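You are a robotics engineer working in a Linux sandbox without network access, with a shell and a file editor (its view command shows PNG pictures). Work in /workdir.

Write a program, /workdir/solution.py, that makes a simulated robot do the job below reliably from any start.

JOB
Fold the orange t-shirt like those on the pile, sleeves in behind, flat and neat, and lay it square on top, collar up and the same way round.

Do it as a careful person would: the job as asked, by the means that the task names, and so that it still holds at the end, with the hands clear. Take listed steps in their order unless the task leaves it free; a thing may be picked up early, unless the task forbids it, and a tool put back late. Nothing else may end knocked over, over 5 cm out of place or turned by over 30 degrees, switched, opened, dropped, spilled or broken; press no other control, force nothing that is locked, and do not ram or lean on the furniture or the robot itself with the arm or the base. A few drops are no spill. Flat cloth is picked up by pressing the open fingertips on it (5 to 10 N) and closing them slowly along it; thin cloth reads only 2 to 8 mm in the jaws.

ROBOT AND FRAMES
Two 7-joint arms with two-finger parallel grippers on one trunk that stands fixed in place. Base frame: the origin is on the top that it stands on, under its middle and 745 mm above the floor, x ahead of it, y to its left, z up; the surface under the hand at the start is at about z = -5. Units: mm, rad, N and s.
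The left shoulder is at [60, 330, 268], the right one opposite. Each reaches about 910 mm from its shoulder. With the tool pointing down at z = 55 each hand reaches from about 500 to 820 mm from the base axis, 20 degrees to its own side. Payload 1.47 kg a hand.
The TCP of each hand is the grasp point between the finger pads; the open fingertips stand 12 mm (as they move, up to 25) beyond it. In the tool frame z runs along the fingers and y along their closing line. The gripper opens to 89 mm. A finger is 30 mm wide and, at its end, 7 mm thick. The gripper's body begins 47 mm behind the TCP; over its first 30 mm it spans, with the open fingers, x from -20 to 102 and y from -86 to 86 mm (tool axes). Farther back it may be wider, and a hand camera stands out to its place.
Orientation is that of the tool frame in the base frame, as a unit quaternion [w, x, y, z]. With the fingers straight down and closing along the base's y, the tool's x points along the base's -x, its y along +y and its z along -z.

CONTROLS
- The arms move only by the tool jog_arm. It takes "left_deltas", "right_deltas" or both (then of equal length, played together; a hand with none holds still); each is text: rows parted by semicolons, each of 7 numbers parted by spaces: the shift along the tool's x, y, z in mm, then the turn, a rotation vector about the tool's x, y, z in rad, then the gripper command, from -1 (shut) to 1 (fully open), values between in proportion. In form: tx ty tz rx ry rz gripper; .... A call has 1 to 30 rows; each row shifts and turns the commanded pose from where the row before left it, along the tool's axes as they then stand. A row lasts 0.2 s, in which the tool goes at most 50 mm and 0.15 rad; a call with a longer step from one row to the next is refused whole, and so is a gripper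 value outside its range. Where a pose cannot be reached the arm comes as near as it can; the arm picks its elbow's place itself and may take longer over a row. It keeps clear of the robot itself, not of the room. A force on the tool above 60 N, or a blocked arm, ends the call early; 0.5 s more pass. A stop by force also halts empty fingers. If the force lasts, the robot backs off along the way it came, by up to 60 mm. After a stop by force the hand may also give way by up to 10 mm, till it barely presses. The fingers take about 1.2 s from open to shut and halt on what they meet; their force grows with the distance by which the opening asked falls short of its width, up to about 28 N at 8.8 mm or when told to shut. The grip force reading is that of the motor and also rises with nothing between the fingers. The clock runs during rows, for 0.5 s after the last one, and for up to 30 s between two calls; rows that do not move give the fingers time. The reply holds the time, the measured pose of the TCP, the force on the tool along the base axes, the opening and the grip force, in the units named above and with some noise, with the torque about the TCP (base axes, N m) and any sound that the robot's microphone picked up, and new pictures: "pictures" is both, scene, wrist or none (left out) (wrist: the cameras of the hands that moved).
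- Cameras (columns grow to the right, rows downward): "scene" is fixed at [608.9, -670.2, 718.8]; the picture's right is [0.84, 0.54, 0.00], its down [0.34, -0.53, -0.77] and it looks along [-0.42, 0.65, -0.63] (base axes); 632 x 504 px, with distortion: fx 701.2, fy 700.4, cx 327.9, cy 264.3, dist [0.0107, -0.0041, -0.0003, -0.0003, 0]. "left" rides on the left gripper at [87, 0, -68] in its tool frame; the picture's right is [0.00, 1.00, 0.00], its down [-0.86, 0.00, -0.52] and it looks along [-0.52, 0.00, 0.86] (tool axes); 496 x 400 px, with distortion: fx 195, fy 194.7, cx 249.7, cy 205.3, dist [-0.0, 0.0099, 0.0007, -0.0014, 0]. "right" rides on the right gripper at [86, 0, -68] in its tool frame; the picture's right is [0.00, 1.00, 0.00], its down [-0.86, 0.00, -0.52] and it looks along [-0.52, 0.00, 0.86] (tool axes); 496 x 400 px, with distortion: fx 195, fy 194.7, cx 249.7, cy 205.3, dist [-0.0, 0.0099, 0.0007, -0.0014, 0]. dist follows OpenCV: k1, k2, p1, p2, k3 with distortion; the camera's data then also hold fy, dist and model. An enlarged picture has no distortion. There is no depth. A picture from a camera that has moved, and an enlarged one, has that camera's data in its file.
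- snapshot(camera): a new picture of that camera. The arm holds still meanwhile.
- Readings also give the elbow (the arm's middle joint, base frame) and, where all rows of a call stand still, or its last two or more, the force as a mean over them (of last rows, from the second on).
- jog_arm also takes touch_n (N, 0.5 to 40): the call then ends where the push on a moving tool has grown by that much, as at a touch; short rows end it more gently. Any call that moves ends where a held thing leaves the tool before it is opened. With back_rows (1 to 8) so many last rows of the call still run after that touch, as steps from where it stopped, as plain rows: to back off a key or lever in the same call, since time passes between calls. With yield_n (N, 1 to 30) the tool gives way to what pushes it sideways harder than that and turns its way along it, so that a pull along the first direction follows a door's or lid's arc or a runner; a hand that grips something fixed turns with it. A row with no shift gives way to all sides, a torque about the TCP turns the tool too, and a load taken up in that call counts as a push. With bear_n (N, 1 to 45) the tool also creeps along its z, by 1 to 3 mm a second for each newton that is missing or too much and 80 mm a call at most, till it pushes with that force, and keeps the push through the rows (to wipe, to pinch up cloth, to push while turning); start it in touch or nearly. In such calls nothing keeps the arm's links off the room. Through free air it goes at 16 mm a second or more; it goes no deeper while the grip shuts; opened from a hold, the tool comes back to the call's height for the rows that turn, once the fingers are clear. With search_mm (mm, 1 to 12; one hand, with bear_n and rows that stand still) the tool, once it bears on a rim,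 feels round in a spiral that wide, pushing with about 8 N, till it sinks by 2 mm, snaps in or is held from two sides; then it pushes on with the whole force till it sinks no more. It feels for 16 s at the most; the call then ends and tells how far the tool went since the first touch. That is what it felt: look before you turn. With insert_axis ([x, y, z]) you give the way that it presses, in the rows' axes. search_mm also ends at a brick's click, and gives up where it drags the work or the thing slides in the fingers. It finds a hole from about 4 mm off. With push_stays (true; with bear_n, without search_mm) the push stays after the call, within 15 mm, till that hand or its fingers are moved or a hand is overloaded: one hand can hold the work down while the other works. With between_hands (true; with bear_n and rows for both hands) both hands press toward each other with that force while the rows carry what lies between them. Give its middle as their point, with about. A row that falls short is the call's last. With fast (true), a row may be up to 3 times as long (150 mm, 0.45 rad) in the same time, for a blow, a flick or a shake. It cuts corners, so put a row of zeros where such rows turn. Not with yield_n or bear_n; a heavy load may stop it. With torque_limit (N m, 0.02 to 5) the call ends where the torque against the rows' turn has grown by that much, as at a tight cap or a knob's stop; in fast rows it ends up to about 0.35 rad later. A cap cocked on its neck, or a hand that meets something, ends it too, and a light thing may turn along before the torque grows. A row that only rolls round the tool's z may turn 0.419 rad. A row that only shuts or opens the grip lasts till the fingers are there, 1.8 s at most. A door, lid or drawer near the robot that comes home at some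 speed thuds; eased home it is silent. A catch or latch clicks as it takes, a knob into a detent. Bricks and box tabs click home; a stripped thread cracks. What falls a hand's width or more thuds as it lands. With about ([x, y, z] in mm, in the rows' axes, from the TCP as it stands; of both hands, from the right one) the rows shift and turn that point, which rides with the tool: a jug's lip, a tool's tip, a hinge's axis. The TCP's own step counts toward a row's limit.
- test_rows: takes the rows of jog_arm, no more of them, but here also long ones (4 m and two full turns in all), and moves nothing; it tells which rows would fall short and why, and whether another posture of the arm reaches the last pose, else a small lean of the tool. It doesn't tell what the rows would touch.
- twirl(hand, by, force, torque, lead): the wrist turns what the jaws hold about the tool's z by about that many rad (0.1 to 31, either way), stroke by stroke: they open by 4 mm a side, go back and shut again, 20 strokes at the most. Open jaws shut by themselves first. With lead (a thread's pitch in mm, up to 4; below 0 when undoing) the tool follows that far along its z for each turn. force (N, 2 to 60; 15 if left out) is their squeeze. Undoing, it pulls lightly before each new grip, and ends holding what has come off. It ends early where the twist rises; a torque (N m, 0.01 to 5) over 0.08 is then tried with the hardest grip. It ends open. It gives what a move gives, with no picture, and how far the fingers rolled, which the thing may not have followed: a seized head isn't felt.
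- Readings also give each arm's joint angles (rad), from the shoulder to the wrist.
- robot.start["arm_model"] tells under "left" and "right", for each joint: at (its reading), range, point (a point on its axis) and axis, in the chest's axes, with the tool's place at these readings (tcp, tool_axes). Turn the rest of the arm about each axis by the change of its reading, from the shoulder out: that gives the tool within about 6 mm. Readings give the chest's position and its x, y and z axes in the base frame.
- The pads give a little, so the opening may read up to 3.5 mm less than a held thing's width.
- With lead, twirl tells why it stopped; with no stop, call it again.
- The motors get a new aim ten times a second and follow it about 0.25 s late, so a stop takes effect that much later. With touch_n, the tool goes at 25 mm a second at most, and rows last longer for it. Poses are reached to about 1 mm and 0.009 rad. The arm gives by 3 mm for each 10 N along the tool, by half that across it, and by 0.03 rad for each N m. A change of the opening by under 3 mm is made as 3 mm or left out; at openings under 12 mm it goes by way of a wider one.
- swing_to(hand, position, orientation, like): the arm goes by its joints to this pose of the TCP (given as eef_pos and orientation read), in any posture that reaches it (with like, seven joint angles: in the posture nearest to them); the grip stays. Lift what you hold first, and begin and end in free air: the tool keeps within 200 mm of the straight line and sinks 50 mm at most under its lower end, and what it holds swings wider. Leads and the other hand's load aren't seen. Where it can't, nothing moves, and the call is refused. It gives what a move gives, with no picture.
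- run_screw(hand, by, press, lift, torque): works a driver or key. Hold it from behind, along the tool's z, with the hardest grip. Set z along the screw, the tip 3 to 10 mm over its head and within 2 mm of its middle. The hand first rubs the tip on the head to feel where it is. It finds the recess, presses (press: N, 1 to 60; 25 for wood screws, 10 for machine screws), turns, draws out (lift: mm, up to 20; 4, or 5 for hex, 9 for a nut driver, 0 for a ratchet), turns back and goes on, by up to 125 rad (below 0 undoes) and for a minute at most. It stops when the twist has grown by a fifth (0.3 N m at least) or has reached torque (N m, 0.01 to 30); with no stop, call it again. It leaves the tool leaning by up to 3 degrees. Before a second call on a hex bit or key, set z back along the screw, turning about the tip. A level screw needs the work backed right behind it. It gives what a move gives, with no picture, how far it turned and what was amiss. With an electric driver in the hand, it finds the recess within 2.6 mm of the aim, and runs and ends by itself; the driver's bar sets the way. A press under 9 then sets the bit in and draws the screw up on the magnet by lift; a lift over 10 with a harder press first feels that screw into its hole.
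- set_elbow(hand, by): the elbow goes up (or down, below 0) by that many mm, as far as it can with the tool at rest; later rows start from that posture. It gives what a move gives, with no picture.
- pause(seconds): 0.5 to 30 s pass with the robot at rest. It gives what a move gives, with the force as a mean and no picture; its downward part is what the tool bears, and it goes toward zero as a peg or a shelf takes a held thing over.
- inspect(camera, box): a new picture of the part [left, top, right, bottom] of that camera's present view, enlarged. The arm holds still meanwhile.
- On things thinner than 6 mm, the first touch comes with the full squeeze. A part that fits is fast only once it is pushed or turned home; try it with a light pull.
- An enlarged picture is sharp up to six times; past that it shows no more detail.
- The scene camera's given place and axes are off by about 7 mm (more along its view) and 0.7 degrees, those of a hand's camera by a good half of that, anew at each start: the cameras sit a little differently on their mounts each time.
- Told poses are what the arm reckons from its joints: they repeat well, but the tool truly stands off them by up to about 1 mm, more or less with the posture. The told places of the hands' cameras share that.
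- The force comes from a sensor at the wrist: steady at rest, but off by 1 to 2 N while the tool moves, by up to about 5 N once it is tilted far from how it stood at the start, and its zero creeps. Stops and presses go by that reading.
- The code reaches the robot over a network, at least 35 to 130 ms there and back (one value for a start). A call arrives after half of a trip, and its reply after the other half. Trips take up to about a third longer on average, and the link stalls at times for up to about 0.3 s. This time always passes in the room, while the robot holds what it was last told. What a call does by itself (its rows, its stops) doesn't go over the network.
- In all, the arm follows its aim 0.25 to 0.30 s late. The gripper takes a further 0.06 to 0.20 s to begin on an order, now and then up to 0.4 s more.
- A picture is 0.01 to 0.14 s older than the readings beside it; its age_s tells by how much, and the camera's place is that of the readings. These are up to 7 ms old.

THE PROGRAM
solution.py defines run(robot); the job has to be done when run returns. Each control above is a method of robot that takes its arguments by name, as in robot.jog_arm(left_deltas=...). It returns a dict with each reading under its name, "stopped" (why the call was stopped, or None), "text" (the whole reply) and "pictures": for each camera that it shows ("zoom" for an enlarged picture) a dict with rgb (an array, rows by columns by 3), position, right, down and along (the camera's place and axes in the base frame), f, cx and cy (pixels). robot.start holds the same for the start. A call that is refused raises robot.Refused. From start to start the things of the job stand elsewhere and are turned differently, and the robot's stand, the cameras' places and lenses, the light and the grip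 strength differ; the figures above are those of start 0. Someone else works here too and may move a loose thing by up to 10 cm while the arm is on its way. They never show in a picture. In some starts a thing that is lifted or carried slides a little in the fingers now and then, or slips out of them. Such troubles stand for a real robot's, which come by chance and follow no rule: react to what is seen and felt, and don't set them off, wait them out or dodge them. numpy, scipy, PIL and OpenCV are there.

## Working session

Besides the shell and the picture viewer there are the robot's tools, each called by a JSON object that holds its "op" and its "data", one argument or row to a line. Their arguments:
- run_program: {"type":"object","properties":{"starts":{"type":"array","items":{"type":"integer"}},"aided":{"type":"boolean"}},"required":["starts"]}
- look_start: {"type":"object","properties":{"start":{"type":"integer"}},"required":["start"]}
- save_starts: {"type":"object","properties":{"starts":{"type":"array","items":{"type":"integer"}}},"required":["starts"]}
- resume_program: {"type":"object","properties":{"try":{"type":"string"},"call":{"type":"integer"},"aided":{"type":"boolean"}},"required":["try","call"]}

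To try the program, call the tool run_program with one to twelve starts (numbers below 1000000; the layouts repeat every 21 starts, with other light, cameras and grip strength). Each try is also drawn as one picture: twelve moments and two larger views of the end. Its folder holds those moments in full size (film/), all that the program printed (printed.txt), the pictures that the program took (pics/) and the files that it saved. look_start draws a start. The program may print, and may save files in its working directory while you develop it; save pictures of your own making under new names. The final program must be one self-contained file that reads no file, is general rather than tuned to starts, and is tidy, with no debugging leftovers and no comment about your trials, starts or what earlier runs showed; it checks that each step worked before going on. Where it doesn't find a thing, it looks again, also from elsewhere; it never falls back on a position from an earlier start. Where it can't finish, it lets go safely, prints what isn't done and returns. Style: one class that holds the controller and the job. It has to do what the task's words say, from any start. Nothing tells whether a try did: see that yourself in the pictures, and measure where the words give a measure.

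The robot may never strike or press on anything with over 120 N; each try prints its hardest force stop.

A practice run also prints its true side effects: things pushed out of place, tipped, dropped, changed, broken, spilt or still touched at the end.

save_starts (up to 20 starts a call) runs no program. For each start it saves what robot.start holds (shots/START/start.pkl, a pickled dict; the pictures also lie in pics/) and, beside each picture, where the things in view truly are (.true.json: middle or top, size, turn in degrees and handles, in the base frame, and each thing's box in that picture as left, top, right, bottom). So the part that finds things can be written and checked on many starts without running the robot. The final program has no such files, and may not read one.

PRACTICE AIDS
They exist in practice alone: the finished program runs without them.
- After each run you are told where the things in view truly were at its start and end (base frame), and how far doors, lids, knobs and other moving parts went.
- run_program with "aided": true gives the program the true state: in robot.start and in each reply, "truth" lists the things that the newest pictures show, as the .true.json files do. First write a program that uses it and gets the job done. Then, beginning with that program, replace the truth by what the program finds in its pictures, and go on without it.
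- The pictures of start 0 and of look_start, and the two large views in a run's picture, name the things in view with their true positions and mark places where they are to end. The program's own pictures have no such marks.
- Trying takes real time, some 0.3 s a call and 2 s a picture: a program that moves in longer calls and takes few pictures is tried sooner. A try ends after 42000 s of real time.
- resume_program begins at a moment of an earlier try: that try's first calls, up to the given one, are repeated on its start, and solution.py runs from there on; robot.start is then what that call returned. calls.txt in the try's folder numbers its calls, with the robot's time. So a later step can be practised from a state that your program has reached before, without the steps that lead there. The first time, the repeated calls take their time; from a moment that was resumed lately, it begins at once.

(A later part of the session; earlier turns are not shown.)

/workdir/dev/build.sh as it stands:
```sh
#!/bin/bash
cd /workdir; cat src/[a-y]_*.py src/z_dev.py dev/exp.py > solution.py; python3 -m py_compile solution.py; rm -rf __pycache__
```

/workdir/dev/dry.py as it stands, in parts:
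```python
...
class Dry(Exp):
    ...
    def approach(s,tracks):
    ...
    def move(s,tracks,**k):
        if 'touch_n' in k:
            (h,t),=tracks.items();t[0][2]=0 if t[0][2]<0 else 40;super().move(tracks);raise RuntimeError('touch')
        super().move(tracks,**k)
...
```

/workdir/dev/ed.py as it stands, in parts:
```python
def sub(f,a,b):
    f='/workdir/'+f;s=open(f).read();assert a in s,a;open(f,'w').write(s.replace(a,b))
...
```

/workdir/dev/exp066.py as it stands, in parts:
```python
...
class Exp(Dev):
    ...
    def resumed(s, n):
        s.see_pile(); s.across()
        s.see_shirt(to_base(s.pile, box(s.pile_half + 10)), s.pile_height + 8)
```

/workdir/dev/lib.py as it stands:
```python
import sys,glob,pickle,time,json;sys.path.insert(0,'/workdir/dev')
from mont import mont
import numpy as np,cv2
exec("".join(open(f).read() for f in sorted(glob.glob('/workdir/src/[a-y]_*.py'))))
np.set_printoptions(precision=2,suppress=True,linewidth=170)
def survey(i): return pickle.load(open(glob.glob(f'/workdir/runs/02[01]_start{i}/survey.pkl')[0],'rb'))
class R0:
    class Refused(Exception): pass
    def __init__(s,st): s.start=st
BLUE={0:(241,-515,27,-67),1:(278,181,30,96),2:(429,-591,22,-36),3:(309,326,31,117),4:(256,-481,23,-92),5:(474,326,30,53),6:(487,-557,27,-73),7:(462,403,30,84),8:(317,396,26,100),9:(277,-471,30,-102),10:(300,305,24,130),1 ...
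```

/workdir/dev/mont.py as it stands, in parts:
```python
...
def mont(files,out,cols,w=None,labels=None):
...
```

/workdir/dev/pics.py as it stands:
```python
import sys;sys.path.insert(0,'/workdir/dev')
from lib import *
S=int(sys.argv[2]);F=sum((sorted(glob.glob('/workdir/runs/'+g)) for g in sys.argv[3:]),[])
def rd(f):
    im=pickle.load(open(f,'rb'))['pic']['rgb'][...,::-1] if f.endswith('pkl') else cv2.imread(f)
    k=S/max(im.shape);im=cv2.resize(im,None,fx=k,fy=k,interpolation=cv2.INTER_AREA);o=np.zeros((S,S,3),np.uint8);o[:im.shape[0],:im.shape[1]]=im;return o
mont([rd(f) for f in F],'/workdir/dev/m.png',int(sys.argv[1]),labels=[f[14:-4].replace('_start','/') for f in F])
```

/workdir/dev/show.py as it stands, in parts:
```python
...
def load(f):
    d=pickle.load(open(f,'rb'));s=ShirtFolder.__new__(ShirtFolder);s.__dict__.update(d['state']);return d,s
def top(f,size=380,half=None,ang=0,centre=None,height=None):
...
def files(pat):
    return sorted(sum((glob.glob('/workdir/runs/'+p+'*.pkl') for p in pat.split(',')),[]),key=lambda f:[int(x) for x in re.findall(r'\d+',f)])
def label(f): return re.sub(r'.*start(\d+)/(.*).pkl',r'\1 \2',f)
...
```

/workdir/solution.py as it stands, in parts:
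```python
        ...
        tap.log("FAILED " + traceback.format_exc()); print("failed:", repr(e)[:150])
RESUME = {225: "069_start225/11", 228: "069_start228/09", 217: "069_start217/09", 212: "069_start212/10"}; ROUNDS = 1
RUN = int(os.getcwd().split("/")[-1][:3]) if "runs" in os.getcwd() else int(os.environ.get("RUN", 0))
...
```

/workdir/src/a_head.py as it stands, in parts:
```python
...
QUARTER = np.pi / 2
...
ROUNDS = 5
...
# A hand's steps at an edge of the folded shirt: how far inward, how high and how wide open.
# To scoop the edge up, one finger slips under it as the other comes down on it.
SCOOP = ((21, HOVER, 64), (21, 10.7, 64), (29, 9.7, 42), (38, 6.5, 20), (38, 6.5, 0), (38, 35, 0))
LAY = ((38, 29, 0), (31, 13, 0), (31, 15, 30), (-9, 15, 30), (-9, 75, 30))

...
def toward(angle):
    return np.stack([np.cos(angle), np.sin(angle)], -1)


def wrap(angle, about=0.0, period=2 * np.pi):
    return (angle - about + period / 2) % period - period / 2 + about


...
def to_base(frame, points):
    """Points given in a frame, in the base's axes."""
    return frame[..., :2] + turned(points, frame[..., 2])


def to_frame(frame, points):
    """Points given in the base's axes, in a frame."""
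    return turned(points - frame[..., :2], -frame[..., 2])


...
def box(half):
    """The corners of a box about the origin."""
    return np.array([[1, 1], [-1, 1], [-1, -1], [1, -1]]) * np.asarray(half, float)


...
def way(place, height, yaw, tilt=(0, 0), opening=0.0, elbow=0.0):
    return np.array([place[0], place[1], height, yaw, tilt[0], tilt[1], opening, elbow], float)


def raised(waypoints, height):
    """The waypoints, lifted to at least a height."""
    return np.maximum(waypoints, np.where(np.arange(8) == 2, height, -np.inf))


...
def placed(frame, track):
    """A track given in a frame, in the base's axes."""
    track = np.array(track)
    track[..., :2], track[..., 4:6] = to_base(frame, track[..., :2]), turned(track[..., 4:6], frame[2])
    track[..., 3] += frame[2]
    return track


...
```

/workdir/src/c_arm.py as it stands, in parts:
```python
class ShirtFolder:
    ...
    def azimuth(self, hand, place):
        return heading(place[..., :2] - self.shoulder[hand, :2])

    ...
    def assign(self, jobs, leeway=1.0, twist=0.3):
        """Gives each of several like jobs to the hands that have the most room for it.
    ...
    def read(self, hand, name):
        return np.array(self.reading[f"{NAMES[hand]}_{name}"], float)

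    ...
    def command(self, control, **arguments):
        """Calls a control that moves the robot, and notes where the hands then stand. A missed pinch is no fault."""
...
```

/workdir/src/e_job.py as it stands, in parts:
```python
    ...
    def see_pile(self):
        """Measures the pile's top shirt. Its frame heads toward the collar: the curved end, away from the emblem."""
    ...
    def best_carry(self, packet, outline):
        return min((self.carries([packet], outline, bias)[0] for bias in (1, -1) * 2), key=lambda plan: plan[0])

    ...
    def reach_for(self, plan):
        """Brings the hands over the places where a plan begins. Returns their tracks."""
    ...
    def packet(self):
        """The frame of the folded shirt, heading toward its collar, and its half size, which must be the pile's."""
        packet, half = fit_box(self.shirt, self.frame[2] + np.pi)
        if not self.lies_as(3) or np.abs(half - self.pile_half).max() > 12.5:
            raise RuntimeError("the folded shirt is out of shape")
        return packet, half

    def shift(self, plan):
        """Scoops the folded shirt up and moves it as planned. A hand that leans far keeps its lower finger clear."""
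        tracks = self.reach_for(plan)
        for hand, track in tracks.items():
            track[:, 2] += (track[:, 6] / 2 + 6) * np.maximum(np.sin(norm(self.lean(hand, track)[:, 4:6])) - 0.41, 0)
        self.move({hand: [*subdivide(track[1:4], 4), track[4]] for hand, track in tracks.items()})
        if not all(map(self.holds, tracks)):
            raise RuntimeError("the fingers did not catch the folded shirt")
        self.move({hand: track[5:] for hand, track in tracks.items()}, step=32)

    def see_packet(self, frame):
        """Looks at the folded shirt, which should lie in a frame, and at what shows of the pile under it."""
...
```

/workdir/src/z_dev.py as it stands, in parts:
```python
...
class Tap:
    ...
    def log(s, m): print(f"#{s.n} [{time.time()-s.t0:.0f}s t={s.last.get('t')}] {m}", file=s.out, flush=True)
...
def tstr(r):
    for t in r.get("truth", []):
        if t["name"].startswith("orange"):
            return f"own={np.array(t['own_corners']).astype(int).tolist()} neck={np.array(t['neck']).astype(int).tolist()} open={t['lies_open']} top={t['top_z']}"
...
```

View /workdir/dev/m.png

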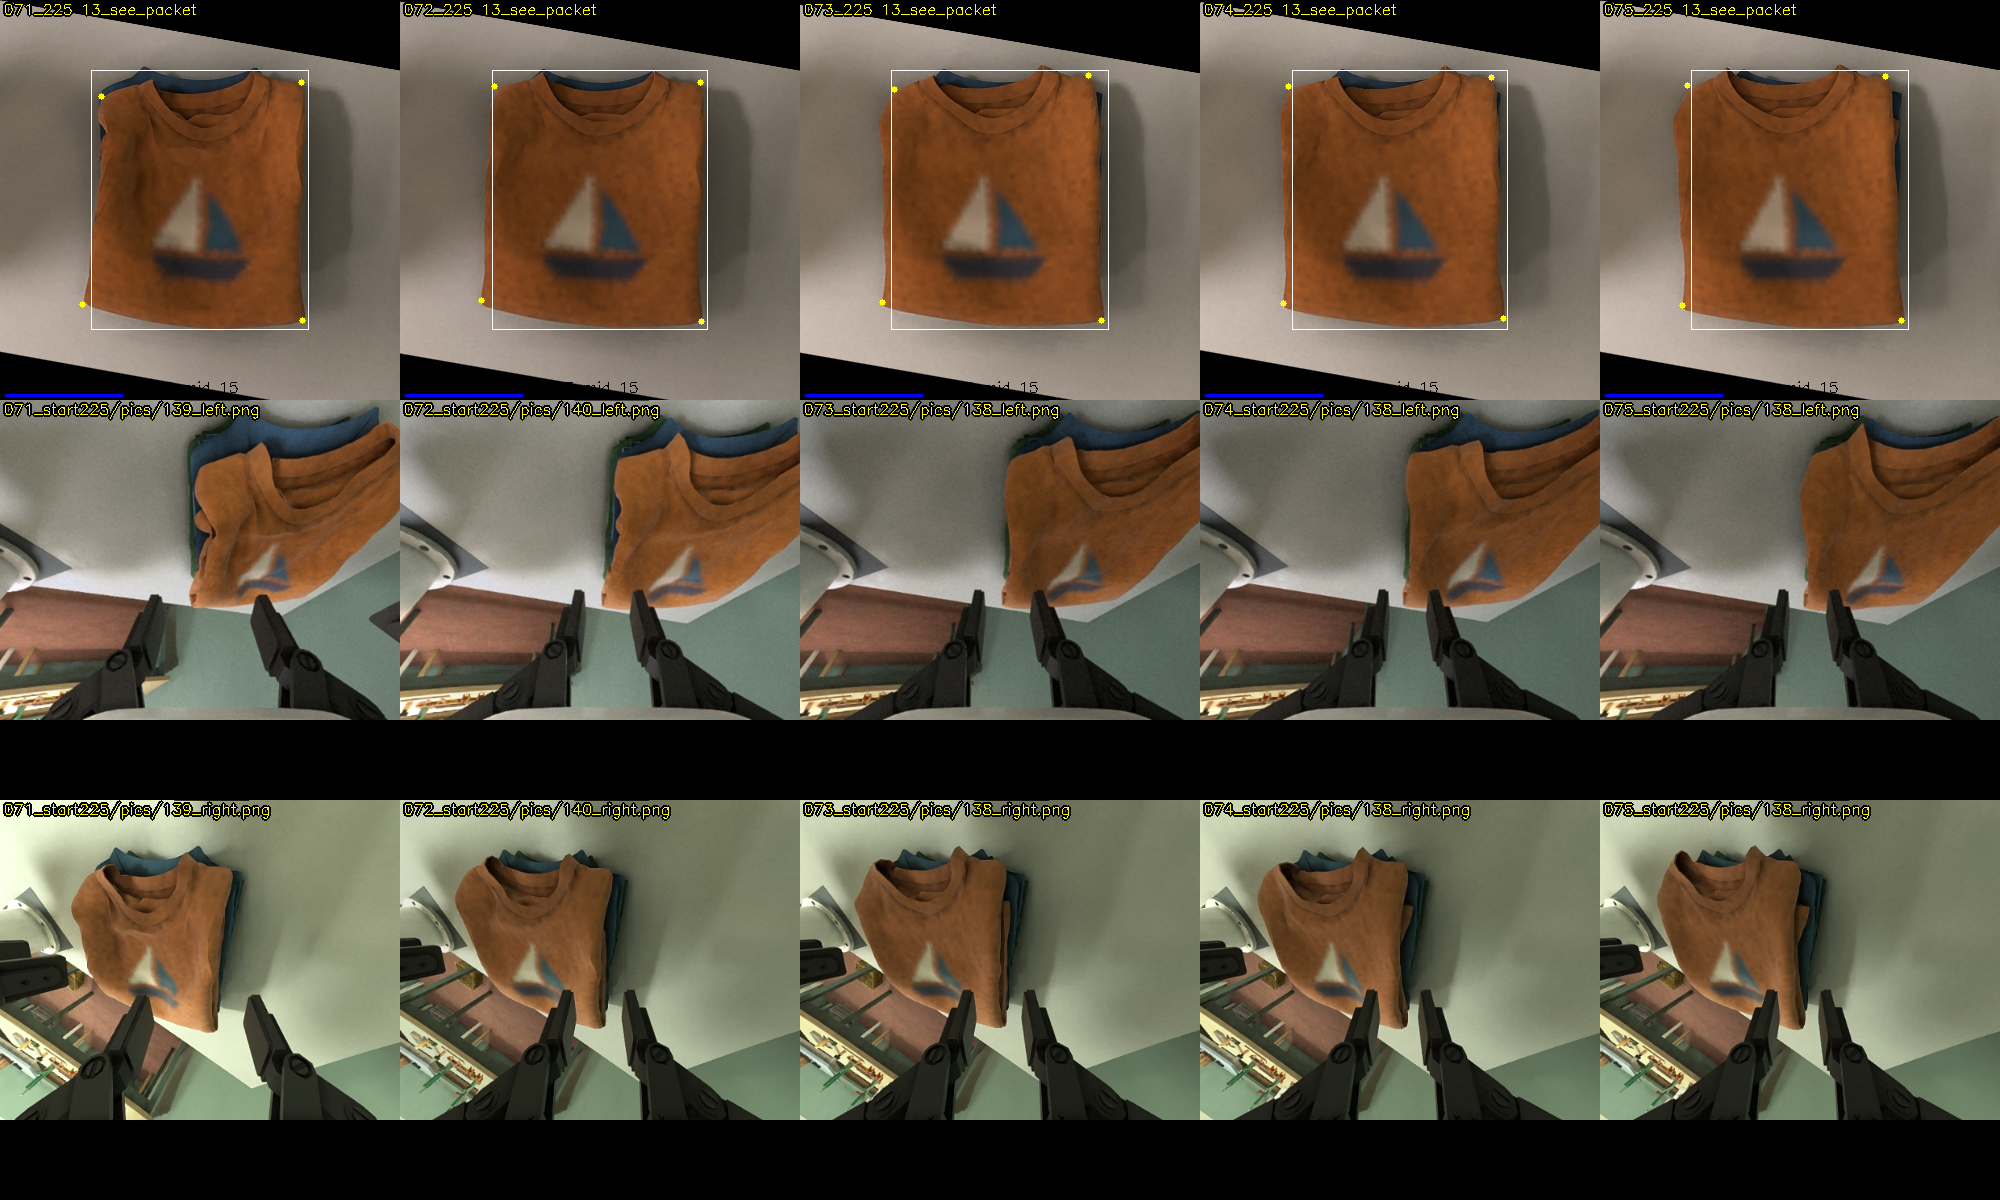

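```bash
cd /workdir && cat dev/ed.py && python3 - <<'E'
import sys;sys.path.insert(0,'/workdir/dev')
p='/workdir/src/a_head.py';s=open(p).read()
s=s.replace('LAY = ((38, 29, 0), (31, 13, 0), (31, 15, 30), (-9, 15, 30), (-9, 75, 30))','LAY = ((38, 29, 0), (31, 13, 0), (31, 13, 32), (20, 22, 32), (-8, 31, 32), (-8, 75, 32))')
s=s.replace('''# To scoop the edge up, one finger slips under it as the other comes down on it.
''','''# To scoop the edge up, one finger slips under it as the other comes down on it.
# To lay it down, the upper finger brushes it flat, rising so as not to drag the shirt along.
''')
open(p,'w').write(s)
p='/workdir/src/e_job.py';s=open(p).read()
s=s.replace('''        self.move({hand: track[5:] for hand, track in tracks.items()}, step=32)
''','''        self.move({hand: track[5:-3] for hand, track in tracks.items()}, step=32)
        self.command(self.robot.pause, seconds=0.5)
        self.move({hand: track[-3:] for hand, track in tracks.items()}, step=25)
''')
open(p,'w').write(s)
E
cat > dev/exp.py <<'E'
RESUME = {225: "075_start225/13"}; ROUNDS = 1
class Exp(Dev):
    def vary(s, n): pass
    def side(s):
        for ang, h in ((np.pi, 1), (-QUARTER, 1), (0, 1)):
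            w = placed(s.pile, [way(-10 * toward(ang), 95, ang, (0, 0), 89)])[0]; w[4:6] = -0.75 * toward(ang + s.pile[2]); w[:2] += 150 * toward(ang + s.pile[2]); w[2] = 40
            w[3] = wrap(w[3], s.azimuth(h, w))
            try: s.approach({h: raised(w, 120)[None]}); s.move({h: [w]}, pictures="both"); s.robot.log("SIDE " + str(tstr(s.robot.last)))
            except RuntimeError as e: s.robot.log(f"no {e}")
    def resumed(s, n):
        s.command(s.robot.pause, seconds=0.5)
        s.side()
        for x, y in ((-92, -55), (-92, 0), (-92, 55), (40, 70), (40, -70), (-30, 70), (-30, -70)):
            job = placed(s.pile, [way((x, y), z + s.pile_height, 0, opening=25) for z in (75, 30, 8, 60)])[:, None]
            (h, t), = s.reach_for(s.assign([job], 0.3)[0]).items()
            s.move({h: t[1:3]}, step=15); s.move({h: t[3:]}, pictures="wrist"); s.robot.log("PAT " + str(tstr(s.robot.last)))
        s.side()
        s.see_packet(s.pile); s.packet()
E
dev/build.sh; tail -3 runs/075_start225/calls.txt
```

```text
def sub(f,a,b):
    f='/workdir/'+f;s=open(f).read();assert a in s,a;open(f,'w').write(s.replace(a,b))
def span(f,a,b,new):
    f='/workdir/'+f;s=open(f).read();i=s.index(a);j=s.index(b,i+1) if b else len(s);open(f,'w').write(s[:i]+new+s[j:])
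112 422.6 s swing_to
113 425.0 s jog_arm
114 425.1 s inspect
```

```bash
cd /workdir && python3 - <<'E'
import sys;sys.path.insert(0,'/workdir/dev')
from ed import *
sub('dev/exp.py','075_start225/13','069_start225/11')
sub('dev/exp.py','''        s.command(s.robot.pause, seconds=0.5)
''','''        s.see_pile()
        packet, _ = s.packet(); s.shift(s.best_carry(packet, to_frame(packet, s.shirt)))
        s.frame[2] = s.pile[2] + np.pi
        s.see_packet(s.pile); s.packet()
''')
E
dev/build.sh
```

```text
(no output)
```

{"op": "resume_program", "data": {
  "try": "069_start225",
  "call": 101,
  "aided": true
}}

```text
start 225: the program ran to its end; ended at 498 s after 52 calls; force stops 0; side effects: wh pile was pushed out of place; picture: runs/076_start225/film.png
truly, at the start (base frame, mm): orange t-shirt middle [113.0, -155.0, 25.0], its own corners (two of the hem, then the upper outer ends) [[129.0, -144.0, 1.0], [62.0, -141.0, 1.0], [20.0, -140.0, 5.0], [211.0, -139.0, 1.0]], the middle of its top edge [16.0, -94.0, 1.0], 24% lying open; folded blue t-shirt middle [443.0, -270.0, 31.0], turned -24.0 degrees; folded green t-shirt middle [443.0, -259.0, 10.0], turned -26.0 degrees
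truly, at the end (base frame, mm): orange t-shirt middle [402.0, -438.0, 53.0], its own corners (two of the hem, then the upper outer ends) [[400.0, -371.0, 51.0], [457.0, -387.0, 48.0], [369.0, -380.0, 63.0], [461.0, -404.0, 54.0]], the middle of its top edge [436.0, -340.0, 43.0], 27% lying open
```

```bash
cd /workdir; grep -hE "LOOK|PACKET|SIDE|PAT|no |FAIL|move<resumed" runs/076*/log.txt | sed 's/own=.*open/open/' | cut -c1-200; python3 dev/pics.py 4 490 '076_start225/pics/*right.png' '076_start225/*see_packet.pkl'
```

```text
#102 [2s t=None] LOOK 12_see_pile z=-0.7 open=0.28 top=36.0
#102 [2s t=None] PACKET [292. -27.] -1.72 size [218. 185.] of [220. 184.]
#114 [195s t=None] LOOK 13_see_packet z=-0.7 open=0.26 top=86.0
#114 [195s t=None] PACKET [-4.  7.] -0.01 size [211. 186.] of [220. 184.]
#116 [200s t=427.9] SIDE open=0.26 top=86.0
#117 [202s t=428.9] no there is no free way for the arms
#121 [207s t=436.9] SIDE open=0.26 top=86.0
#124 [218s t=443.8]   move<resumed<run<<module><_run_code  276 -7 529 o=31.7 F=0 -0 0 q=1.0 -0.0 -0.0 1.2 -0.0 2.0 1.6 | 434 -538 76 o=25.3 F=-1 1 5 q=-0.4 0.1 -0.2 2.4 0.0 0.6 1.4
#125 [224s t=444.9]   move<resumed<run<<module><_run_code  276 -7 529 o=31.7 F=0 -0 0 q=1.0 -0.0 -0.0 1.2 0.0 2.0 1.6 | 432 -537 123 o=25.3 F=-0 0 0 q=-0.3 0.0 -0.2 2.4 0.0 0.8 1.4
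#125 [224s t=444.9] PAT open=0.26 top=86.0
#127 [232s t=448.6]   move<resumed<run<<module><_run_code  276 -7 529 o=31.7 F=0 -0 0 q=1.0 -0.0 -0.0 1.2 -0.0 2.0 1.6 | 382 -520 74 o=25.3 F=-0 0 1 q=-0.5 -0.0 -0.0 2.6 0.0 0.6 1.4
#128 [239s t=449.6]   move<resumed<run<<module><_run_code  276 -7 529 o=31.7 F=-0 -0 0 q=1.0 -0.0 -0.0 1.2 0.0 2.0 1.6 | 381 -518 125 o=25.3 F=-0 0 0 q=-0.5 -0.2 -0.0 2.5 0.0 0.8 1.4
#128 [239s t=449.6] PAT open=0.27 top=85.0
#130 [248s t=453.4]   move<resumed<run<<module><_run_code  276 -7 529 o=31.7 F=0 -0 0 q=1.0 -0.0 -0.0 1.2 -0.0 2.0 1.6 | 331 -500 75 o=25.3 F=-1 0 5 q=-0.5 -0.2 -0.0 2.8 -0.0 0.6 1.4
#131 [256s t=454.5]   move<resumed<run<<module><_run_code  276 -7 529 o=31.7 F=0 -0 0 q=1.0 -0.0 -0.0 1.2 0.0 2.0 1.6 | 329 -499 122 o=25.3 F=0 0 0 q=-0.5 -0.4 -0.0 2.7 -0.0 0.8 1.4
#131 [256s t=454.5] PAT open=0.27 top=83.0
#133 [268s t=460.9]   move<resumed<run<<module><_run_code  276 -7 529 o=31.7 F=0 -0 0 q=1.0 -0.0 -0.0 1.2 -0.0 2.0 1.6 | 362 -371 76 o=25.6 F=-1 0 8 q=-0.1 -0.3 -0.0 2.8 -0.0 0.6 -1.3
#134 [278s t=461.9]   move<resumed<run<<module><_run_code  276 -7 529 o=31.7 F=0 -0 0 q=1.0 -0.0 -0.0 1.2 0.0 2.0 1.6 | 359 -371 122 o=25.3 F=-1 0 0 q=-0.1 -0.4 -0.0 2.8 -0.0 0.8 -1.3
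#134 [278s t=461.9] PAT open=0.27 top=78.0
#136 [287s t=465.8]   move<resumed<run<<module><_run_code  276 -7 529 o=31.7 F=0 -0 0 q=1.0 -0.0 -0.0 1.2 -0.0 2.0 1.6 | 493 -418 75 o=25.0 F=0 -0 4 q=-0.1 0.2 -0.1 2.3 0.0 0.6 -1.4
#137 [295s t=466.8]   move<resumed<run<<module><_run_code  276 -7 529 o=31.7 F=0 -0 0 q=1.0 -0.0 -0.0 1.2 0.0 2.0 1.6 | 492 -418 124 o=25.3 F=-0 0 0 q=-0.1 0.1 -0.1 2.3 0.0 0.8 -1.4
#137 [295s t=466.8] PAT open=0.27 top=74.0
#139 [308s t=473.6]   move<resumed<run<<module><_run_code  276 -7 529 o=31.7 F=-0 -0 0 q=1.0 -0.0 -0.0 1.2 -0.0 2.0 1.6 | 338 -437 75 o=25.3 F=-1 0 7 q=-0.4 -0.3 0.0 2.8 0.0 0.6 1.5
#140 [317s t=474.6]   move<resumed<run<<module><_run_code  276 -7 529 o=31.7 F=0 -0 0 q=1.0 -0.0 -0.0 1.2 0.0 2.0 1.6 | 336 -437 123 o=25.3 F=0 -0 -0 q=-0.4 -0.4 0.0 2.8 0.0 0.8 1.5
#140 [317s t=474.6] PAT open=0.27 top=73.0
#142 [328s t=479.3]   move<resumed<run<<module><_run_code  276 -7 529 o=31.7 F=-0 -0 0 q=1.0 -0.0 -0.0 1.2 -0.0 2.0 1.6 | 469 -484 75 o=25.3 F=-1 0 4 q=-0.4 0.1 0.0 2.4 -0.0 0.6 1.6
#143 [338s t=481.1]   move<resumed<run<<module><_run_code  276 -7 529 o=31.7 F=0 -0 0 q=1.0 -0.0 -0.0 1.2 0.0 2.0 1.6 | 469 -484 124 o=25.3 F=-0 0 0 q=-0.4 0.0 0.0 2.3 0.0 0.8 1.6
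#143 [338s t=481.1] PAT open=0.27 top=73.0
#146 [343s t=487.0] SIDE open=0.27 top=73.0
#147 [344s t=488.1] no there is no free way for the arms
#150 [349s t=493.9] SIDE open=0.27 top=73.0
#153 [353s t=None] LOOK 14_see_packet z=-0.7 open=0.27 top=73.0
#153 [353s t=None] PACKET [-5.  8.] -0.00 size [217. 187.] of [220. 184.]
```

View /workdir/dev/m.png

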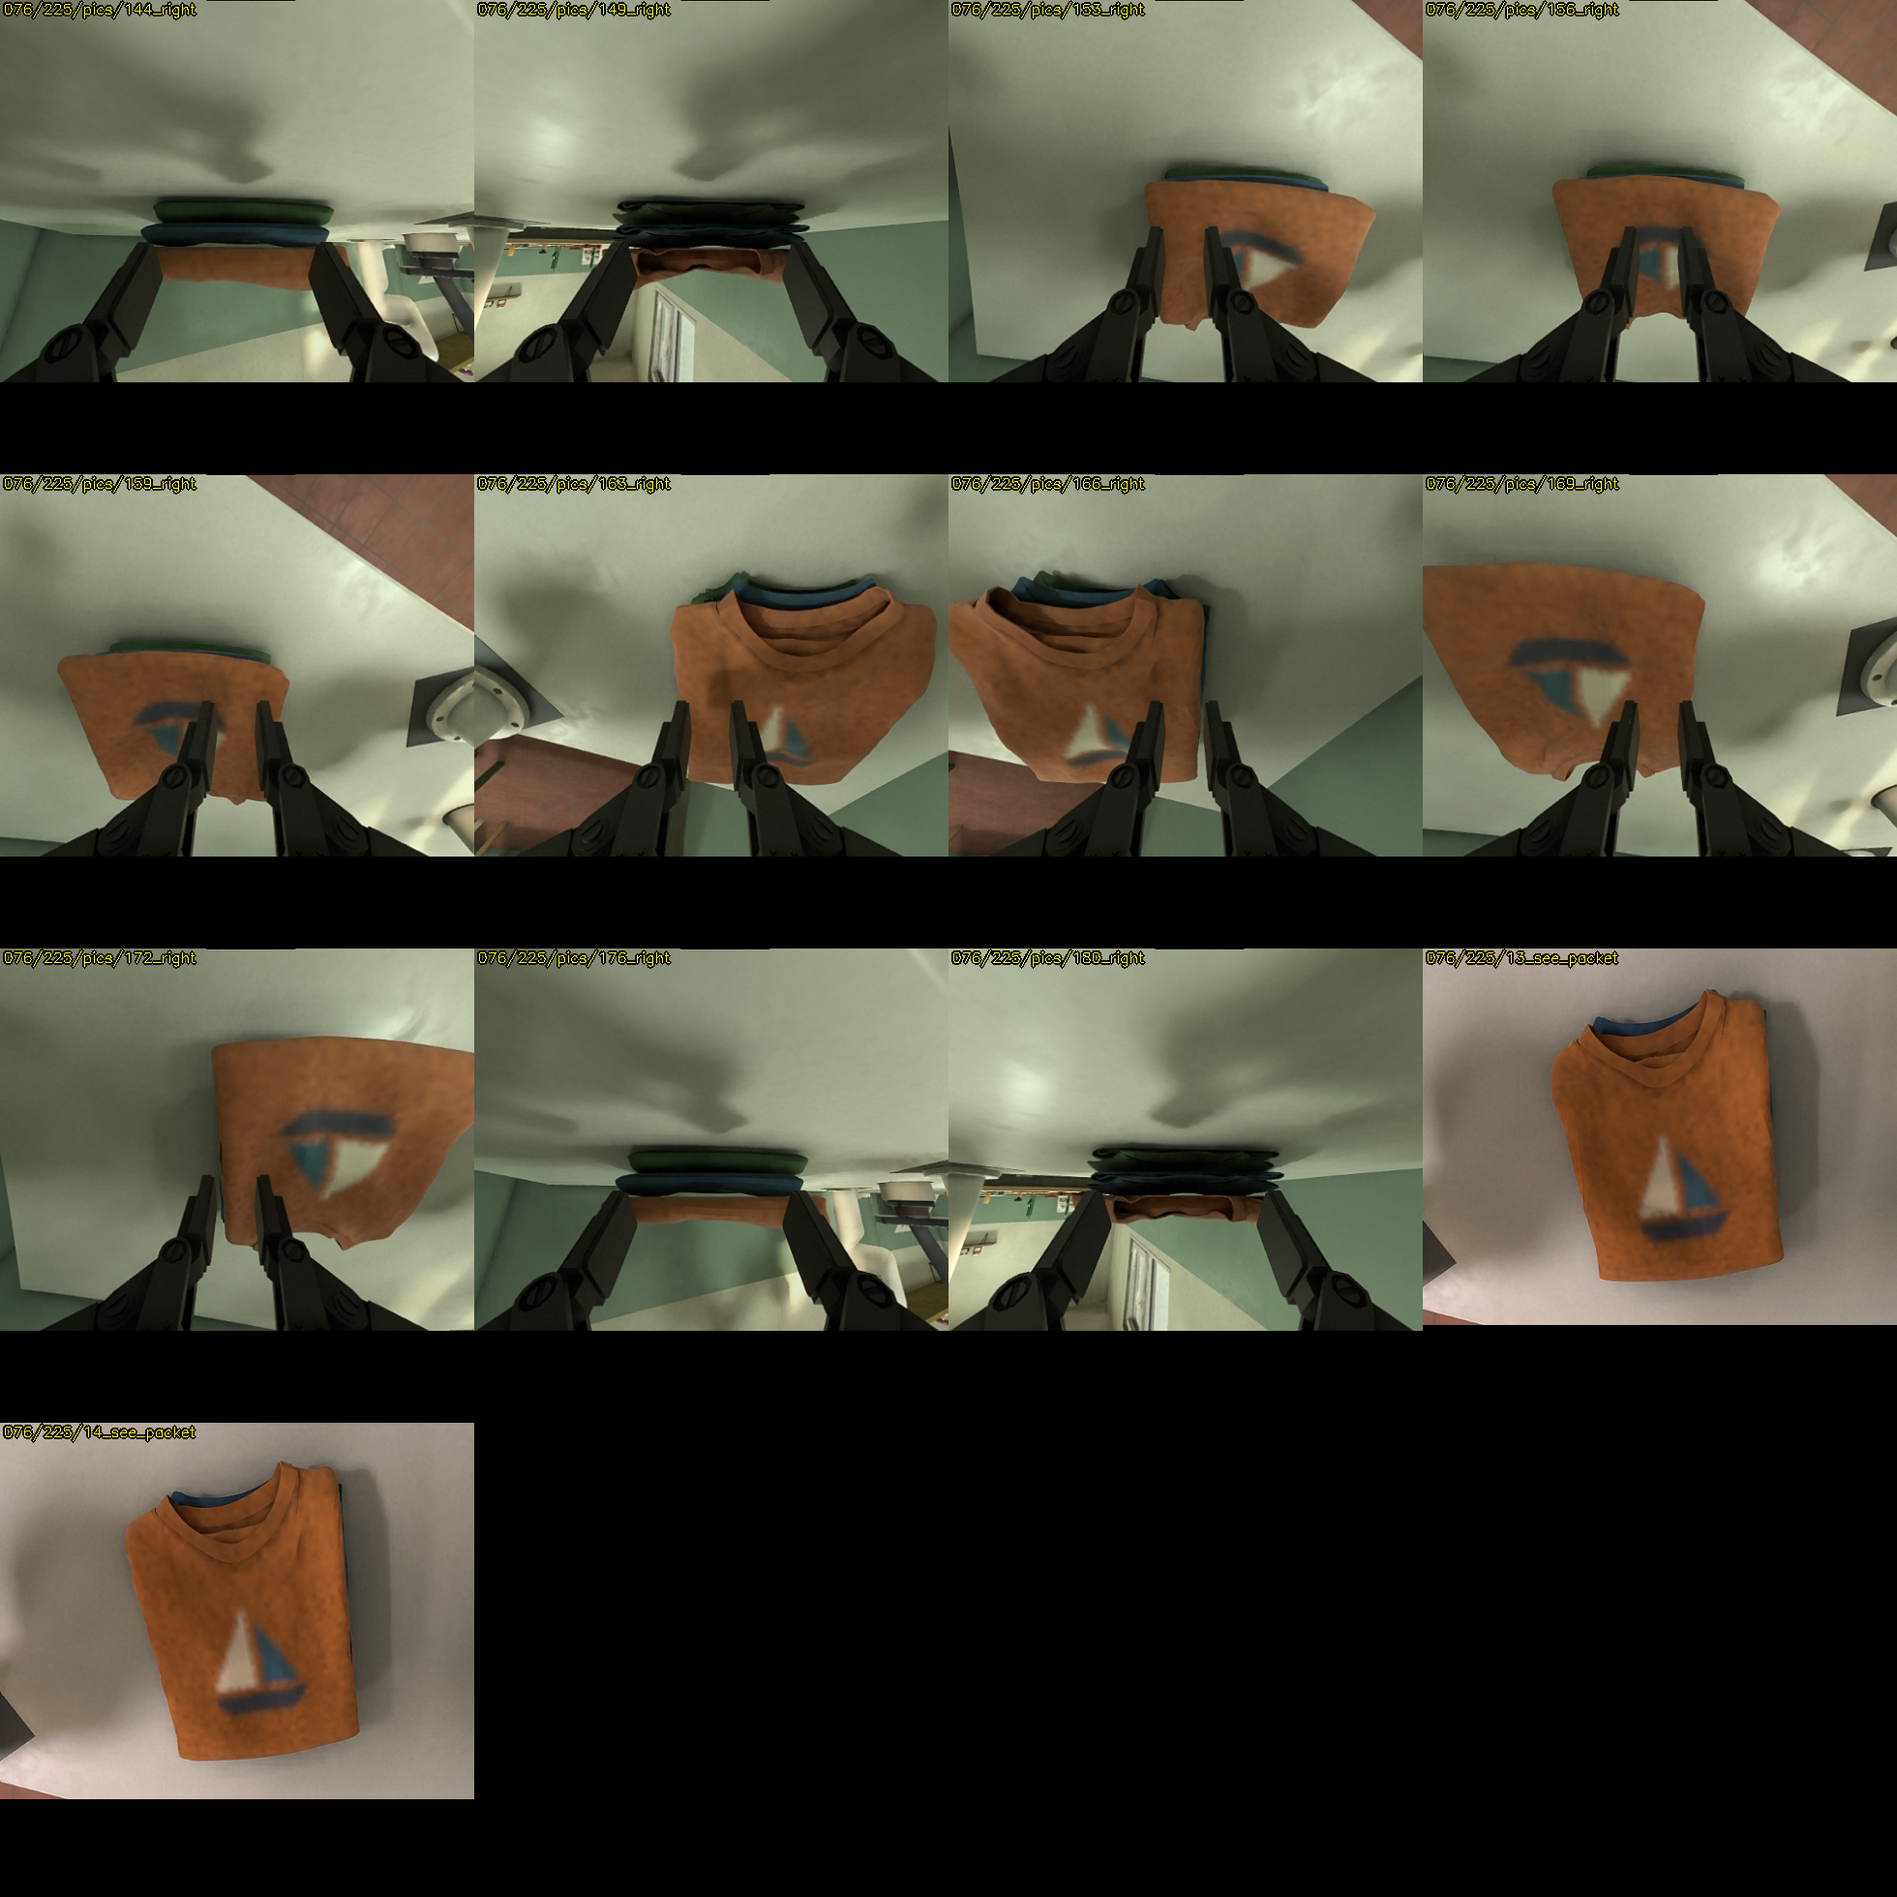

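```bash
cd /workdir && cat dev/berth.py dev/plan.py dev/dry.py dev/mock.py
```

```text
import sys;sys.path.insert(0,'/workdir/dev')
from plan import *
def one(i):
    s=room(i);im,draw=canvas(s);s.shirt=s.heap;s.pile_shape=along_outline(box(s.pile_half-3),2);t0=time.time();G=[]
    B=s.berths();t1=time.time();ShirtFolder.berths,keep=(lambda s:B),ShirtFolder.berths
    s.slide_pile=G.append;s.make_room();ShirtFolder.berths=keep;home=s.pile;s.pile=G[0];t2=time.time()
    c,F=s.folding_site(lay_by_hem,s.departure);draw(to_base(F,SHIRT),(0,120,255));draw(s.heap,(0,0,0));draw(to_base(s.pile,box(s.pile_half)),(255,0,0))
    k=norm(B[0]-G[0]).argmin();P=[s.plan_push(home,s.pile),s.plan_push(s.pile,home)] if k else []
    print(i,to_frame(home,s.pile[:2]).round(),f'n={len(B[0])} home {B[1][0]:.0f} berth {B[1][k]:.0f} site {c:.0f} dep {s.departure(F[None])[0]:.0f} land {s.landing_cost(s.pile):.0f} cpu {t1-t0:.0f} {t2-t1:.0f} over',(-s.on_table(to_base(F,[*CORNERS,SLEEVE,SLEEVE*(1,-1)]))).reshape(2,2).max(1).round(),*[f'{p[1]:.0f}/{p[0]:.0f}' for p in P],flush=True);return im
import multiprocessing as mp
L=list(map(int,sys.argv[1:])) or range(20);mont(mp.Pool(2).map(one,L,1),'/workdir/dev/m.png',5,labels=list(map(str,L)))
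import sys,os;os.environ['OMP_NUM_THREADS']=os.environ['OPENBLAS_NUM_THREADS']='1';sys.path.insert(0,'/workdir/dev')
from lib import *
SRC="".join(open(f).read() for f in sorted(glob.glob('/workdir/src/[a-y]_*.py')))
for ab in os.environ.get('SUB','').split('||'):
    if ab: a,b=ab.split('=>');assert a in SRC,a;SRC=SRC.replace(a,b)
exec(SRC)
exec(open('/workdir/dev/why.py').read())
ROOMS=pickle.load(open('/workdir/runs/rooms.pkl','rb'))
def room(i):
    s=ShirtFolder(R0(pickle.load(open(f'/workdir/shots/{i%21}/start.pkl','rb'))));s.random=np.random.default_rng(i);i%=21
    for k in('edges','walls','heap'): setattr(s,k,ROOMS[i][k])
    s.pile=np.r_[BLUE[i][:2],np.radians(BLUE[i][3]+90)];s.pile_half=np.array([111,93.]);return s
def canvas(s):
    im=np.full((280,400,3),255,np.uint8)
    def px(p): p=np.asarray(p);return np.c_[(800-p[:,1])/4,(880-p[:,0])/4].astype(np.int32)
    P=mesh(880-4*np.arange(280.),800-4*np.arange(400.));im[np.minimum(s.on_table(P),s.to_things(P))<0]=190
    im[(s.walls[:,2]-P@s.walls[:,:2].T).min(-1)<0]=(90,140,90)
    def draw(p,c,closed=True): cv2.polylines(im,[px(p)],closed,c,1,cv2.LINE_AA)
    draw(to_base(s.pile,[(0,0),(110,0)]),(255,0,0))
    return im,draw
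def one(i):
    s=room(i);t0=time.time();s.landing=s.find_landing();t2=time.time()
    c,F=s.folding_site(lay_by_hem);t1=time.time();im,draw=canvas(s)
    s.frame=F;s.shirt=to_base(F,s.shape(3));pk=s.packet();o=to_frame(pk,s.shirt)
    best=lambda pk:s.best_carry(pk,o)
    P=[s.assign([lay_by_hem(F)])[0]]+[s.assign([s.next_fold(k,s.shape(k),F)],.8)[0] for k in range(3)]+[best(pk)]
    if P[-1][1]<0: p,g=s.best_drag(pk,o);P+=[p,best(g)];draw(to_base(g,o),(200,0,200))
    draw(to_base(F,SHIRT),(0,120,255))
    for h,t in P[-1][2].items(): draw(t,((0,160,0),(0,0,200))[h],False)
    print(i,F.round(1),s.landing,f'cost {c:.0f} cpu {t2-t0:.0f} {t1-t2:.0f} clear {s.to_things(to_base(F,along_outline(SHIRT,10))).min():.0f} over {-s.on_table(to_base(F,SHIRT)).min():.0f}',*[f'{p[1]:.0f}/{p[0]:.0f}' for p in P],*[f'\n     {k} '+why(s,p[2]) for k,p in enumerate(P) if p[1]<3],flush=True)
    return im
if __name__=='__main__':
  import multiprocessing as mp
  L=list(map(int,sys.argv[1:])) or range(20)
  mont(mp.Pool(2).map(one,L,1),'/workdir/dev/m.png',5,labels=list(map(str,L)))
"""dry run of the job's motions with ideal cloth"""
import sys,os;os.environ['OMP_NUM_THREADS']=os.environ['OPENBLAS_NUM_THREADS']='1';sys.path.insert(0,'/workdir/dev')
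from lib import *
import mock,traceback
exec(open('/workdir/solution.py').read())
ROOMS=pickle.load(open('/workdir/runs/rooms.pkl','rb'))
exec(open('/workdir/dev/why.py').read())
class Dry(Exp):
    def reach_for(s,plan):
        if plan[0]>25: s.robot.log('WHY '+sys._getframe(2).f_code.co_name+' '+why(s,plan[2]))
        s.drawn.append((s.shirt,plan[2]))
        return super().reach_for(plan)
    def approach(s,tracks):
        try: super().approach(tracks)
        except RuntimeError as e:
            L=e.__traceback__.tb_next.tb_frame.f_locals;P=L['postures'];n=L['count']
            print(s.i,'NOWAY final',*[f.round() for f in L['final']]);d=dijkstra(L['costs'],indices=0)[:-1].reshape(n,n);print(' reach',np.isfinite(d).any(1)*1,np.isfinite(d).any(0)*1)
            for h in HANDS:
                print(' ',h,P[h][0],P[h][1],s.body(h,P[h],40)[1].round())
                r=s.swing_rooms(h,P).min(0);print('   from',r[0,:,0].round(),'to goal',r[:,1].max(-1).round())
            raise SystemError
    def survey(s):
        super().survey()
        return [(h,r['pictures'][NAMES[h]]) for r in survey(s.i) for h in HANDS]
    def read_room(s,shots):
        for k in('edges','walls','pile','pile_half'): setattr(s,k,ROOMS[s.i][k])
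        for k in('mount','white'): setattr(s,k,np.array([ROOMS[s.i][k][h] for h in NAMES]))
        s.fake=ROOMS[s.i]['heap'];s.up=False
    def move(s,tracks,**k):
        if 'touch_n' in k:
            (h,t),=tracks.items();t[0][2]=0 if t[0][2]<0 else 40;super().move(tracks);raise RuntimeError('touch')
        super().move(tracks,**k)
    def look(s,places,height=4):
        fr=sys._getframe(2);who=fr.f_code.co_name;L=fr.f_locals;P=np.r_[BLUE[s.i][:2],np.radians(BLUE[s.i][3]+90)] if s.pile_shape is None else s.pile
        if who=='trail_out': s.fake=to_base(s.lastsite,[(0,0),(60,-30),(300,-40),(470,0),(300,50),(60,90),(60,30)])
        elif who=='free_hem': s.fake=to_base(L['site'],[(0,159),(0,-159),(240,-160),(290,-230),(290,230),(240,160)]);s.up=True
        elif who=='turn_over': s.fake=to_base(L['site'],SHIRT[::-1]);s.up=s.up!=L['flip']
        elif who=='fold': s.fake=places;s.up=L['goal']==3
        elif who=='slide_pile' and L['stacked']: s.fake=places
        elif who=='see_packet': s.fake=to_base(L['frame'],box((109,90)))
        def warmth(shots,centre,half,height):
            cells=centre+mesh(*[np.linspace(-half,half,500)]*2);w=np.zeros((500,500),np.float32)
            def fill(p,v): cv2.fillPoly(w,[((p-centre+half)*499/2/half).round().astype(np.int32)[:,::-1]],v)
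            fill(to_base(P,[(107,87),(-107,87),(-107,-87),(107,-87),(107,-45),(95,0),(107,45)]),-.6);fill(s.fake,1)
            if s.up: fill(centroid(s.fake)+box((20,20)),0)
            return cells,w
        s.warmth=warmth;out=ShirtFolder.look(s,places,height);del s.warmth;return out
def one(n):
    os.makedirs(f'/tmp/mock/start{n}',exist_ok=True);os.chdir(f'/tmp/mock/start{n}')
    m=mock.Mock(n);m.nw=8;s=Dry(Tap(m));s.i=n%21;s.vary(n);s.drawn=[];t0=time.time()
    try: s.do_job()
    except SystemError: pass
    P=np.array(m.path);B=[s.body(h,P[:,1+7*h:8+7*h],P[:,15+h]) for h in HANDS];r=np.array([B[0][1],B[1][1],room_between(B[0][0],B[1][0])])
    print(n,'t',m.st['t'],'calls',m.n,'cpu',round(time.time()-t0),'rooms',*[l.split('room=')[1].split()[0]+'/'+l.split('cost=')[1].split()[0] for l in open('log.txt') if 'HOLD' in l],'sites',*[l.split('cost=')[1].split()[0] for l in open('log.txt') if 'SITE' in l],'least',r.min(1).round(),P[r.argmin(1),0],flush=True)
    im=np.full((280,400,3),255,np.uint8)
    def px(p): p=np.asarray(p);return np.c_[(800-p[:,1])/4,(880-p[:,0])/4].astype(np.int32)
    P=mesh(880-4*np.arange(280.),800-4*np.arange(400.));im[np.minimum(s.on_table(P),s.to_things(P))<0]=190
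    im[(s.walls[:,2]-P@s.walls[:,:2].T).min(-1)<0]=(90,140,90)
    def draw(p,c,closed=True): cv2.polylines(im,[px(p)],closed,c,1,cv2.LINE_AA)
    draw(to_base(s.pile,[(0,0),(110,0)]),(255,0,0))
    for k,(o,t) in enumerate(s.drawn):
        if k<3 or k in(len(s.drawn)-1,len(s.drawn)-4): draw(o,[(0,0,0),(200,200,0),(200,0,200),(0,120,255)][min(k,3)])
    for h,t in (t if s.drawn else {}).items():
        draw(t,(0,160,0),False)
    return im
if __name__=='__main__':
    import multiprocessing as mp
    L=list(map(int,sys.argv[1:])) or range(20)
    mont(mp.Pool(2).map(one,L,1),'/workdir/dev/m.png',5,labels=list(map(str,L)))
"""dry run: kinematic stand-in that returns canned pictures"""
import sys,os,pickle,json,copy,runpy,numpy as np
from scipy.spatial.transform import Rotation as Rot
sys.path.insert(0,'/workdir/dev')
import base
class Mock:
    class Refused(Exception): pass
    def __init__(s,n):
        s.start=pickle.load(open(f'/workdir/shots/{n%21}/start.pkl','rb'))
        s.start['truth']=json.load(open(f'/workdir/shots/{n%21}/pics/000_scene.true.json'))['things']
        s.st=copy.deepcopy(s.start)
        base.truth(s.st)['own_corners']=[[470,100,0],[400,140,0],[400,-100,290],[400,-200,0]] if n<21 else [[470,100,0],[400,140,0],[420,160,0],[400,-200,0]]
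        s.k={h:base.Kin(s.start['arm_model'][h],np.array(s.start['chest position'])) for h in base.HANDS};s.q={h:np.array(s.start[h+'_joint angles']) for h in base.HANDS};s.n=0;s.path=[]
    def check(s,poses):
        for h,(p,R) in poses.items():
            s.q[h],e=s.k[h].ik(p,R,s.q[h],1.0);s.st[h+'_joint angles']=list(s.q[h])
            if e>0.01 and s.warn!=(s.n,h): s.warn=(s.n,h);print('call',s.n,h,'unreachable',p.round(),s.q[h].round(2))
        s.path.append([s.n,*s.q['left'],*s.q['right'],s.st['left_opening'],s.st['right_opening']])
    warn=None
    def R(s,h): q=s.st[h+'_orientation'];return Rot.from_quat([*q[1:],q[0]]).as_matrix()
    def set(s,h,p,R):
        q=Rot.from_matrix(R).as_quat();s.st[h+'_orientation']=[q[3],*q[:3]];s.st[h+'_eef_pos']=list(map(float,p))
        pic=s.st['pictures'][h];pic['position']=p+R@[87,0,-68];pic['right']=R[:,1];pic['down']=R@[-.857,0,-.515];pic['along']=R@[-.515,0,.857]
    def out(s): return copy.deepcopy(s.st)
    def fake(s,own,neck): t=base.truth(s.st);t['own_corners']=own;t['neck']=neck
    def jog_arm(s,**k):
        s.n+=1;tr={}
        for h in('left','right'):
            if h+'_deltas' in k:
                p,R=np.array(s.st[h+'_eef_pos']),s.R(h);rows=k[h+'_deltas'].split(';');assert len(rows)<=30
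                for r in rows:
                    v=np.array(r.split(),float);m=3 if k.get('fast') else 1
                    assert np.linalg.norm(v[:3])<=50*m and abs(v[6])<=1,v
                    assert np.linalg.norm(v[3:6])<=.15*m or (np.abs(v[[0,1,2,3,4]]).max()==0 and abs(v[5])<.419),v
                    p=p+R@v[:3];R=R@Rot.from_rotvec(v[3:6]).as_matrix();tr.setdefault(h,[]).append((p,R))
                s.set(h,p,R);s.st[h+'_opening']=max(4.5,(v[6]+1)*44.5)
        for i in range(len(rows)): s.check({h:t[i] for h,t in tr.items()})
        s.st['t']=round(s.st['t']+.5+.2*len(rows),1);return s.out()
    def swing_to(s,hand,position,orientation,like=None):
        s.n+=1
        for q in np.linspace(s.q[hand],like,20): s.q[hand]=q;s.check({})
        s.check({hand:(np.array(position),Rot.from_quat([*orientation[1:],orientation[0]]).as_matrix())});s.st['t']=round(s.st['t']+2,1)
        s.set(hand,np.array(position),Rot.from_quat([*orientation[1:],orientation[0]]).as_matrix());return s.out()
    def snapshot(s,camera): return s.out()
    def pause(s,seconds): return s.out()
    def inspect(s,camera,box): o=s.out();o['pictures']['zoom']=o['pictures'][camera];return o
if __name__=='__main__':
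    for n in sys.argv[1:]:
        os.makedirs(f'/tmp/mock/start{n}',exist_ok=True);os.chdir(f'/tmp/mock/start{n}')
        m=Mock(int(n));runpy.run_path('/workdir/solution.py')['run'](m);print(n,'ok',m.st['t'])
```

```bash
cd /workdir && grep -E "HOLD|TIGHT|SITE|LIES|SLID|PACKET" runs/069_start215/log.txt | cut -c1-190; python3 - <<'E'
import sys;sys.path.insert(0,'/workdir/dev')
from show import *
F=files('069_start215/0[2-9],069_start215/1[01]');ims=[]
P=load(F[1])[1].pile
for f in F:
    im,px,d,s=top(f,390,380,0,P[:2]+(-60,-200),30);cv2.polylines(im,[px(to_base(P,box(s.pile_half)))],True,(255,255,255),1);ims.append(im)
mont(ims,'/workdir/dev/m.png',5,labels=[label(f) for f in F])
E
```

```text
#16 [353s t=None] SITE folding_site cost=225 [429.1  304.21   4.27] 110s
#16 [353s t=None] SLIDE [474.34 324.86   2.53] to [514.4  416.48   2.53]
#16 [353s t=None] HOLD room=24 cost=0 0:[392.0, 208.0] yaw=1.0 tilt=0.38,0.38 j3=0.0
#22 [386s t=None] SLID [4.412e+01 9.081e+01 3.000e-02] []
#22 [485s t=None] SITE folding_site cost=192 [430.18 308.07   4.3 ] 99s
#24 [590s t=None] SITE staging_site cost=78 [385.47 -96.78   1.96] 87s
#24 [598s t=None] SITE trail_out cost=5 [630.   150.     3.53] 7s
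#24 [598s t=None] HOLD room=21 cost=1 1:[141.0, 172.0] yaw=-1.3 tilt=0.06,0.06 j3=0.0
#26 [616s t=132.6] TIGHT [ -1. 220. 502.]
#27 [618s t=135.4] TIGHT [ -1. 177. 370.]
#28 [620s t=137.9] TIGHT [-1. 48. 19.]
#29 [634s t=139.3] TIGHT [-1. 48. 25.]
#30 [866s t=147.3] TIGHT [-1. 48. 26.]
#31 [1013s t=153.9] TIGHT [ -1. 181. 139.]
#32 [1101s t=160.3] TIGHT [ -1. 126. 157.]
#33 [1105s t=163.3] TIGHT [ -1. 188. 219.]
#34 [1106s t=164.9] TIGHT [ -1. 188. 219.]
#35 [1106s t=None] HOLD room=20 cost=1 1:[205.0, -33.0] yaw=0.5 tilt=0.00,0.00 j3=0.0 0:[588.0, 182.0] yaw=0.5 tilt=0.00,0.00 j3=0.0
#36 [1108s t=166.9] TIGHT [ -1. 188. 223.]
#46 [1542s t=None] SITE folding_site cost=204 [426.78 310.52   4.29] 57s
#46 [1550s t=None] HOLD room=0 cost=49 1:[248.0, -146.0] yaw=0.4 tilt=0.07,0.40 j3=-0.7 0:[494.0, -42.0] yaw=0.5 tilt=0.08,0.09 j3=0.1
#59 [1921s t=None] LIES 0 True miss=18 sur=12 up=False [436.14 308.53   4.35]
#59 [1921s t=None] HOLD room=9 cost=11 0:[557.0, 250.0] yaw=1.2 tilt=0.03,0.54 j3=-0.3 1:[538.0, -11.0] yaw=1.2 tilt=0.01,0.54 j3=0.1
#69 [2031s t=None] LIES 1 True miss=13 sur=8 up=False [430.59 312.21   4.35]
#69 [2031s t=None] HOLD room=12 cost=9 0:[275.0, 349.0] yaw=1.2 tilt=0.01,0.52 j3=0.8 1:[129.0, 56.0] yaw=1.2 tilt=0.01,0.56 j3=-0.0
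#81 [2134s t=None] LIES 2 True miss=10 sur=7 up=False [422.31 314.67   4.4 ]
#81 [2136s t=None] HOLD room=-0 cost=42 0:[371.0, -96.0] yaw=-0.3 tilt=0.15,0.29 j3=1.2 1:[227.0, -55.0] yaw=2.8 tilt=0.13,0.37 j3=0.2
#93 [2297s t=None] LIES 3 True miss=15 sur=12 up=True [419.99 335.41   4.41]
#93 [2297s t=None] PACKET [ 12. 205.] -1.32 size [226. 204.] of [224. 187.]
#93 [2297s t=None] LIES 3 True miss=14 sur=12 up=True [419.83 335.28   4.4 ]
#97 [2305s t=None] HOLD room=19 cost=2 1:[321.0, 289.0] yaw=1.2 tilt=0.42,0.41 j3=0.3 0:[477.0, 236.0] yaw=-1.9 tilt=0.41,0.28 j3=-0.0
#108 [2522s t=None] PACKET [-1. -3.] -0.03 size [224. 206.] of [223. 187.]
#108 [2522s t=None] LIES 3 True miss=13 sur=12 up=True [449.76 492.05   5.78]
#108 [2522s t=None] SLIDE [524.62 447.06   2.64] to [480.5  356.25   2.61]
#108 [2522s t=None] HOLD room=7 cost=34 0:[594.0, 573.0] yaw=-2.1 tilt=0.27,0.27 j3=0.0
#115 [2555s t=None] SLID [6.68 0.23 0.08] []
```

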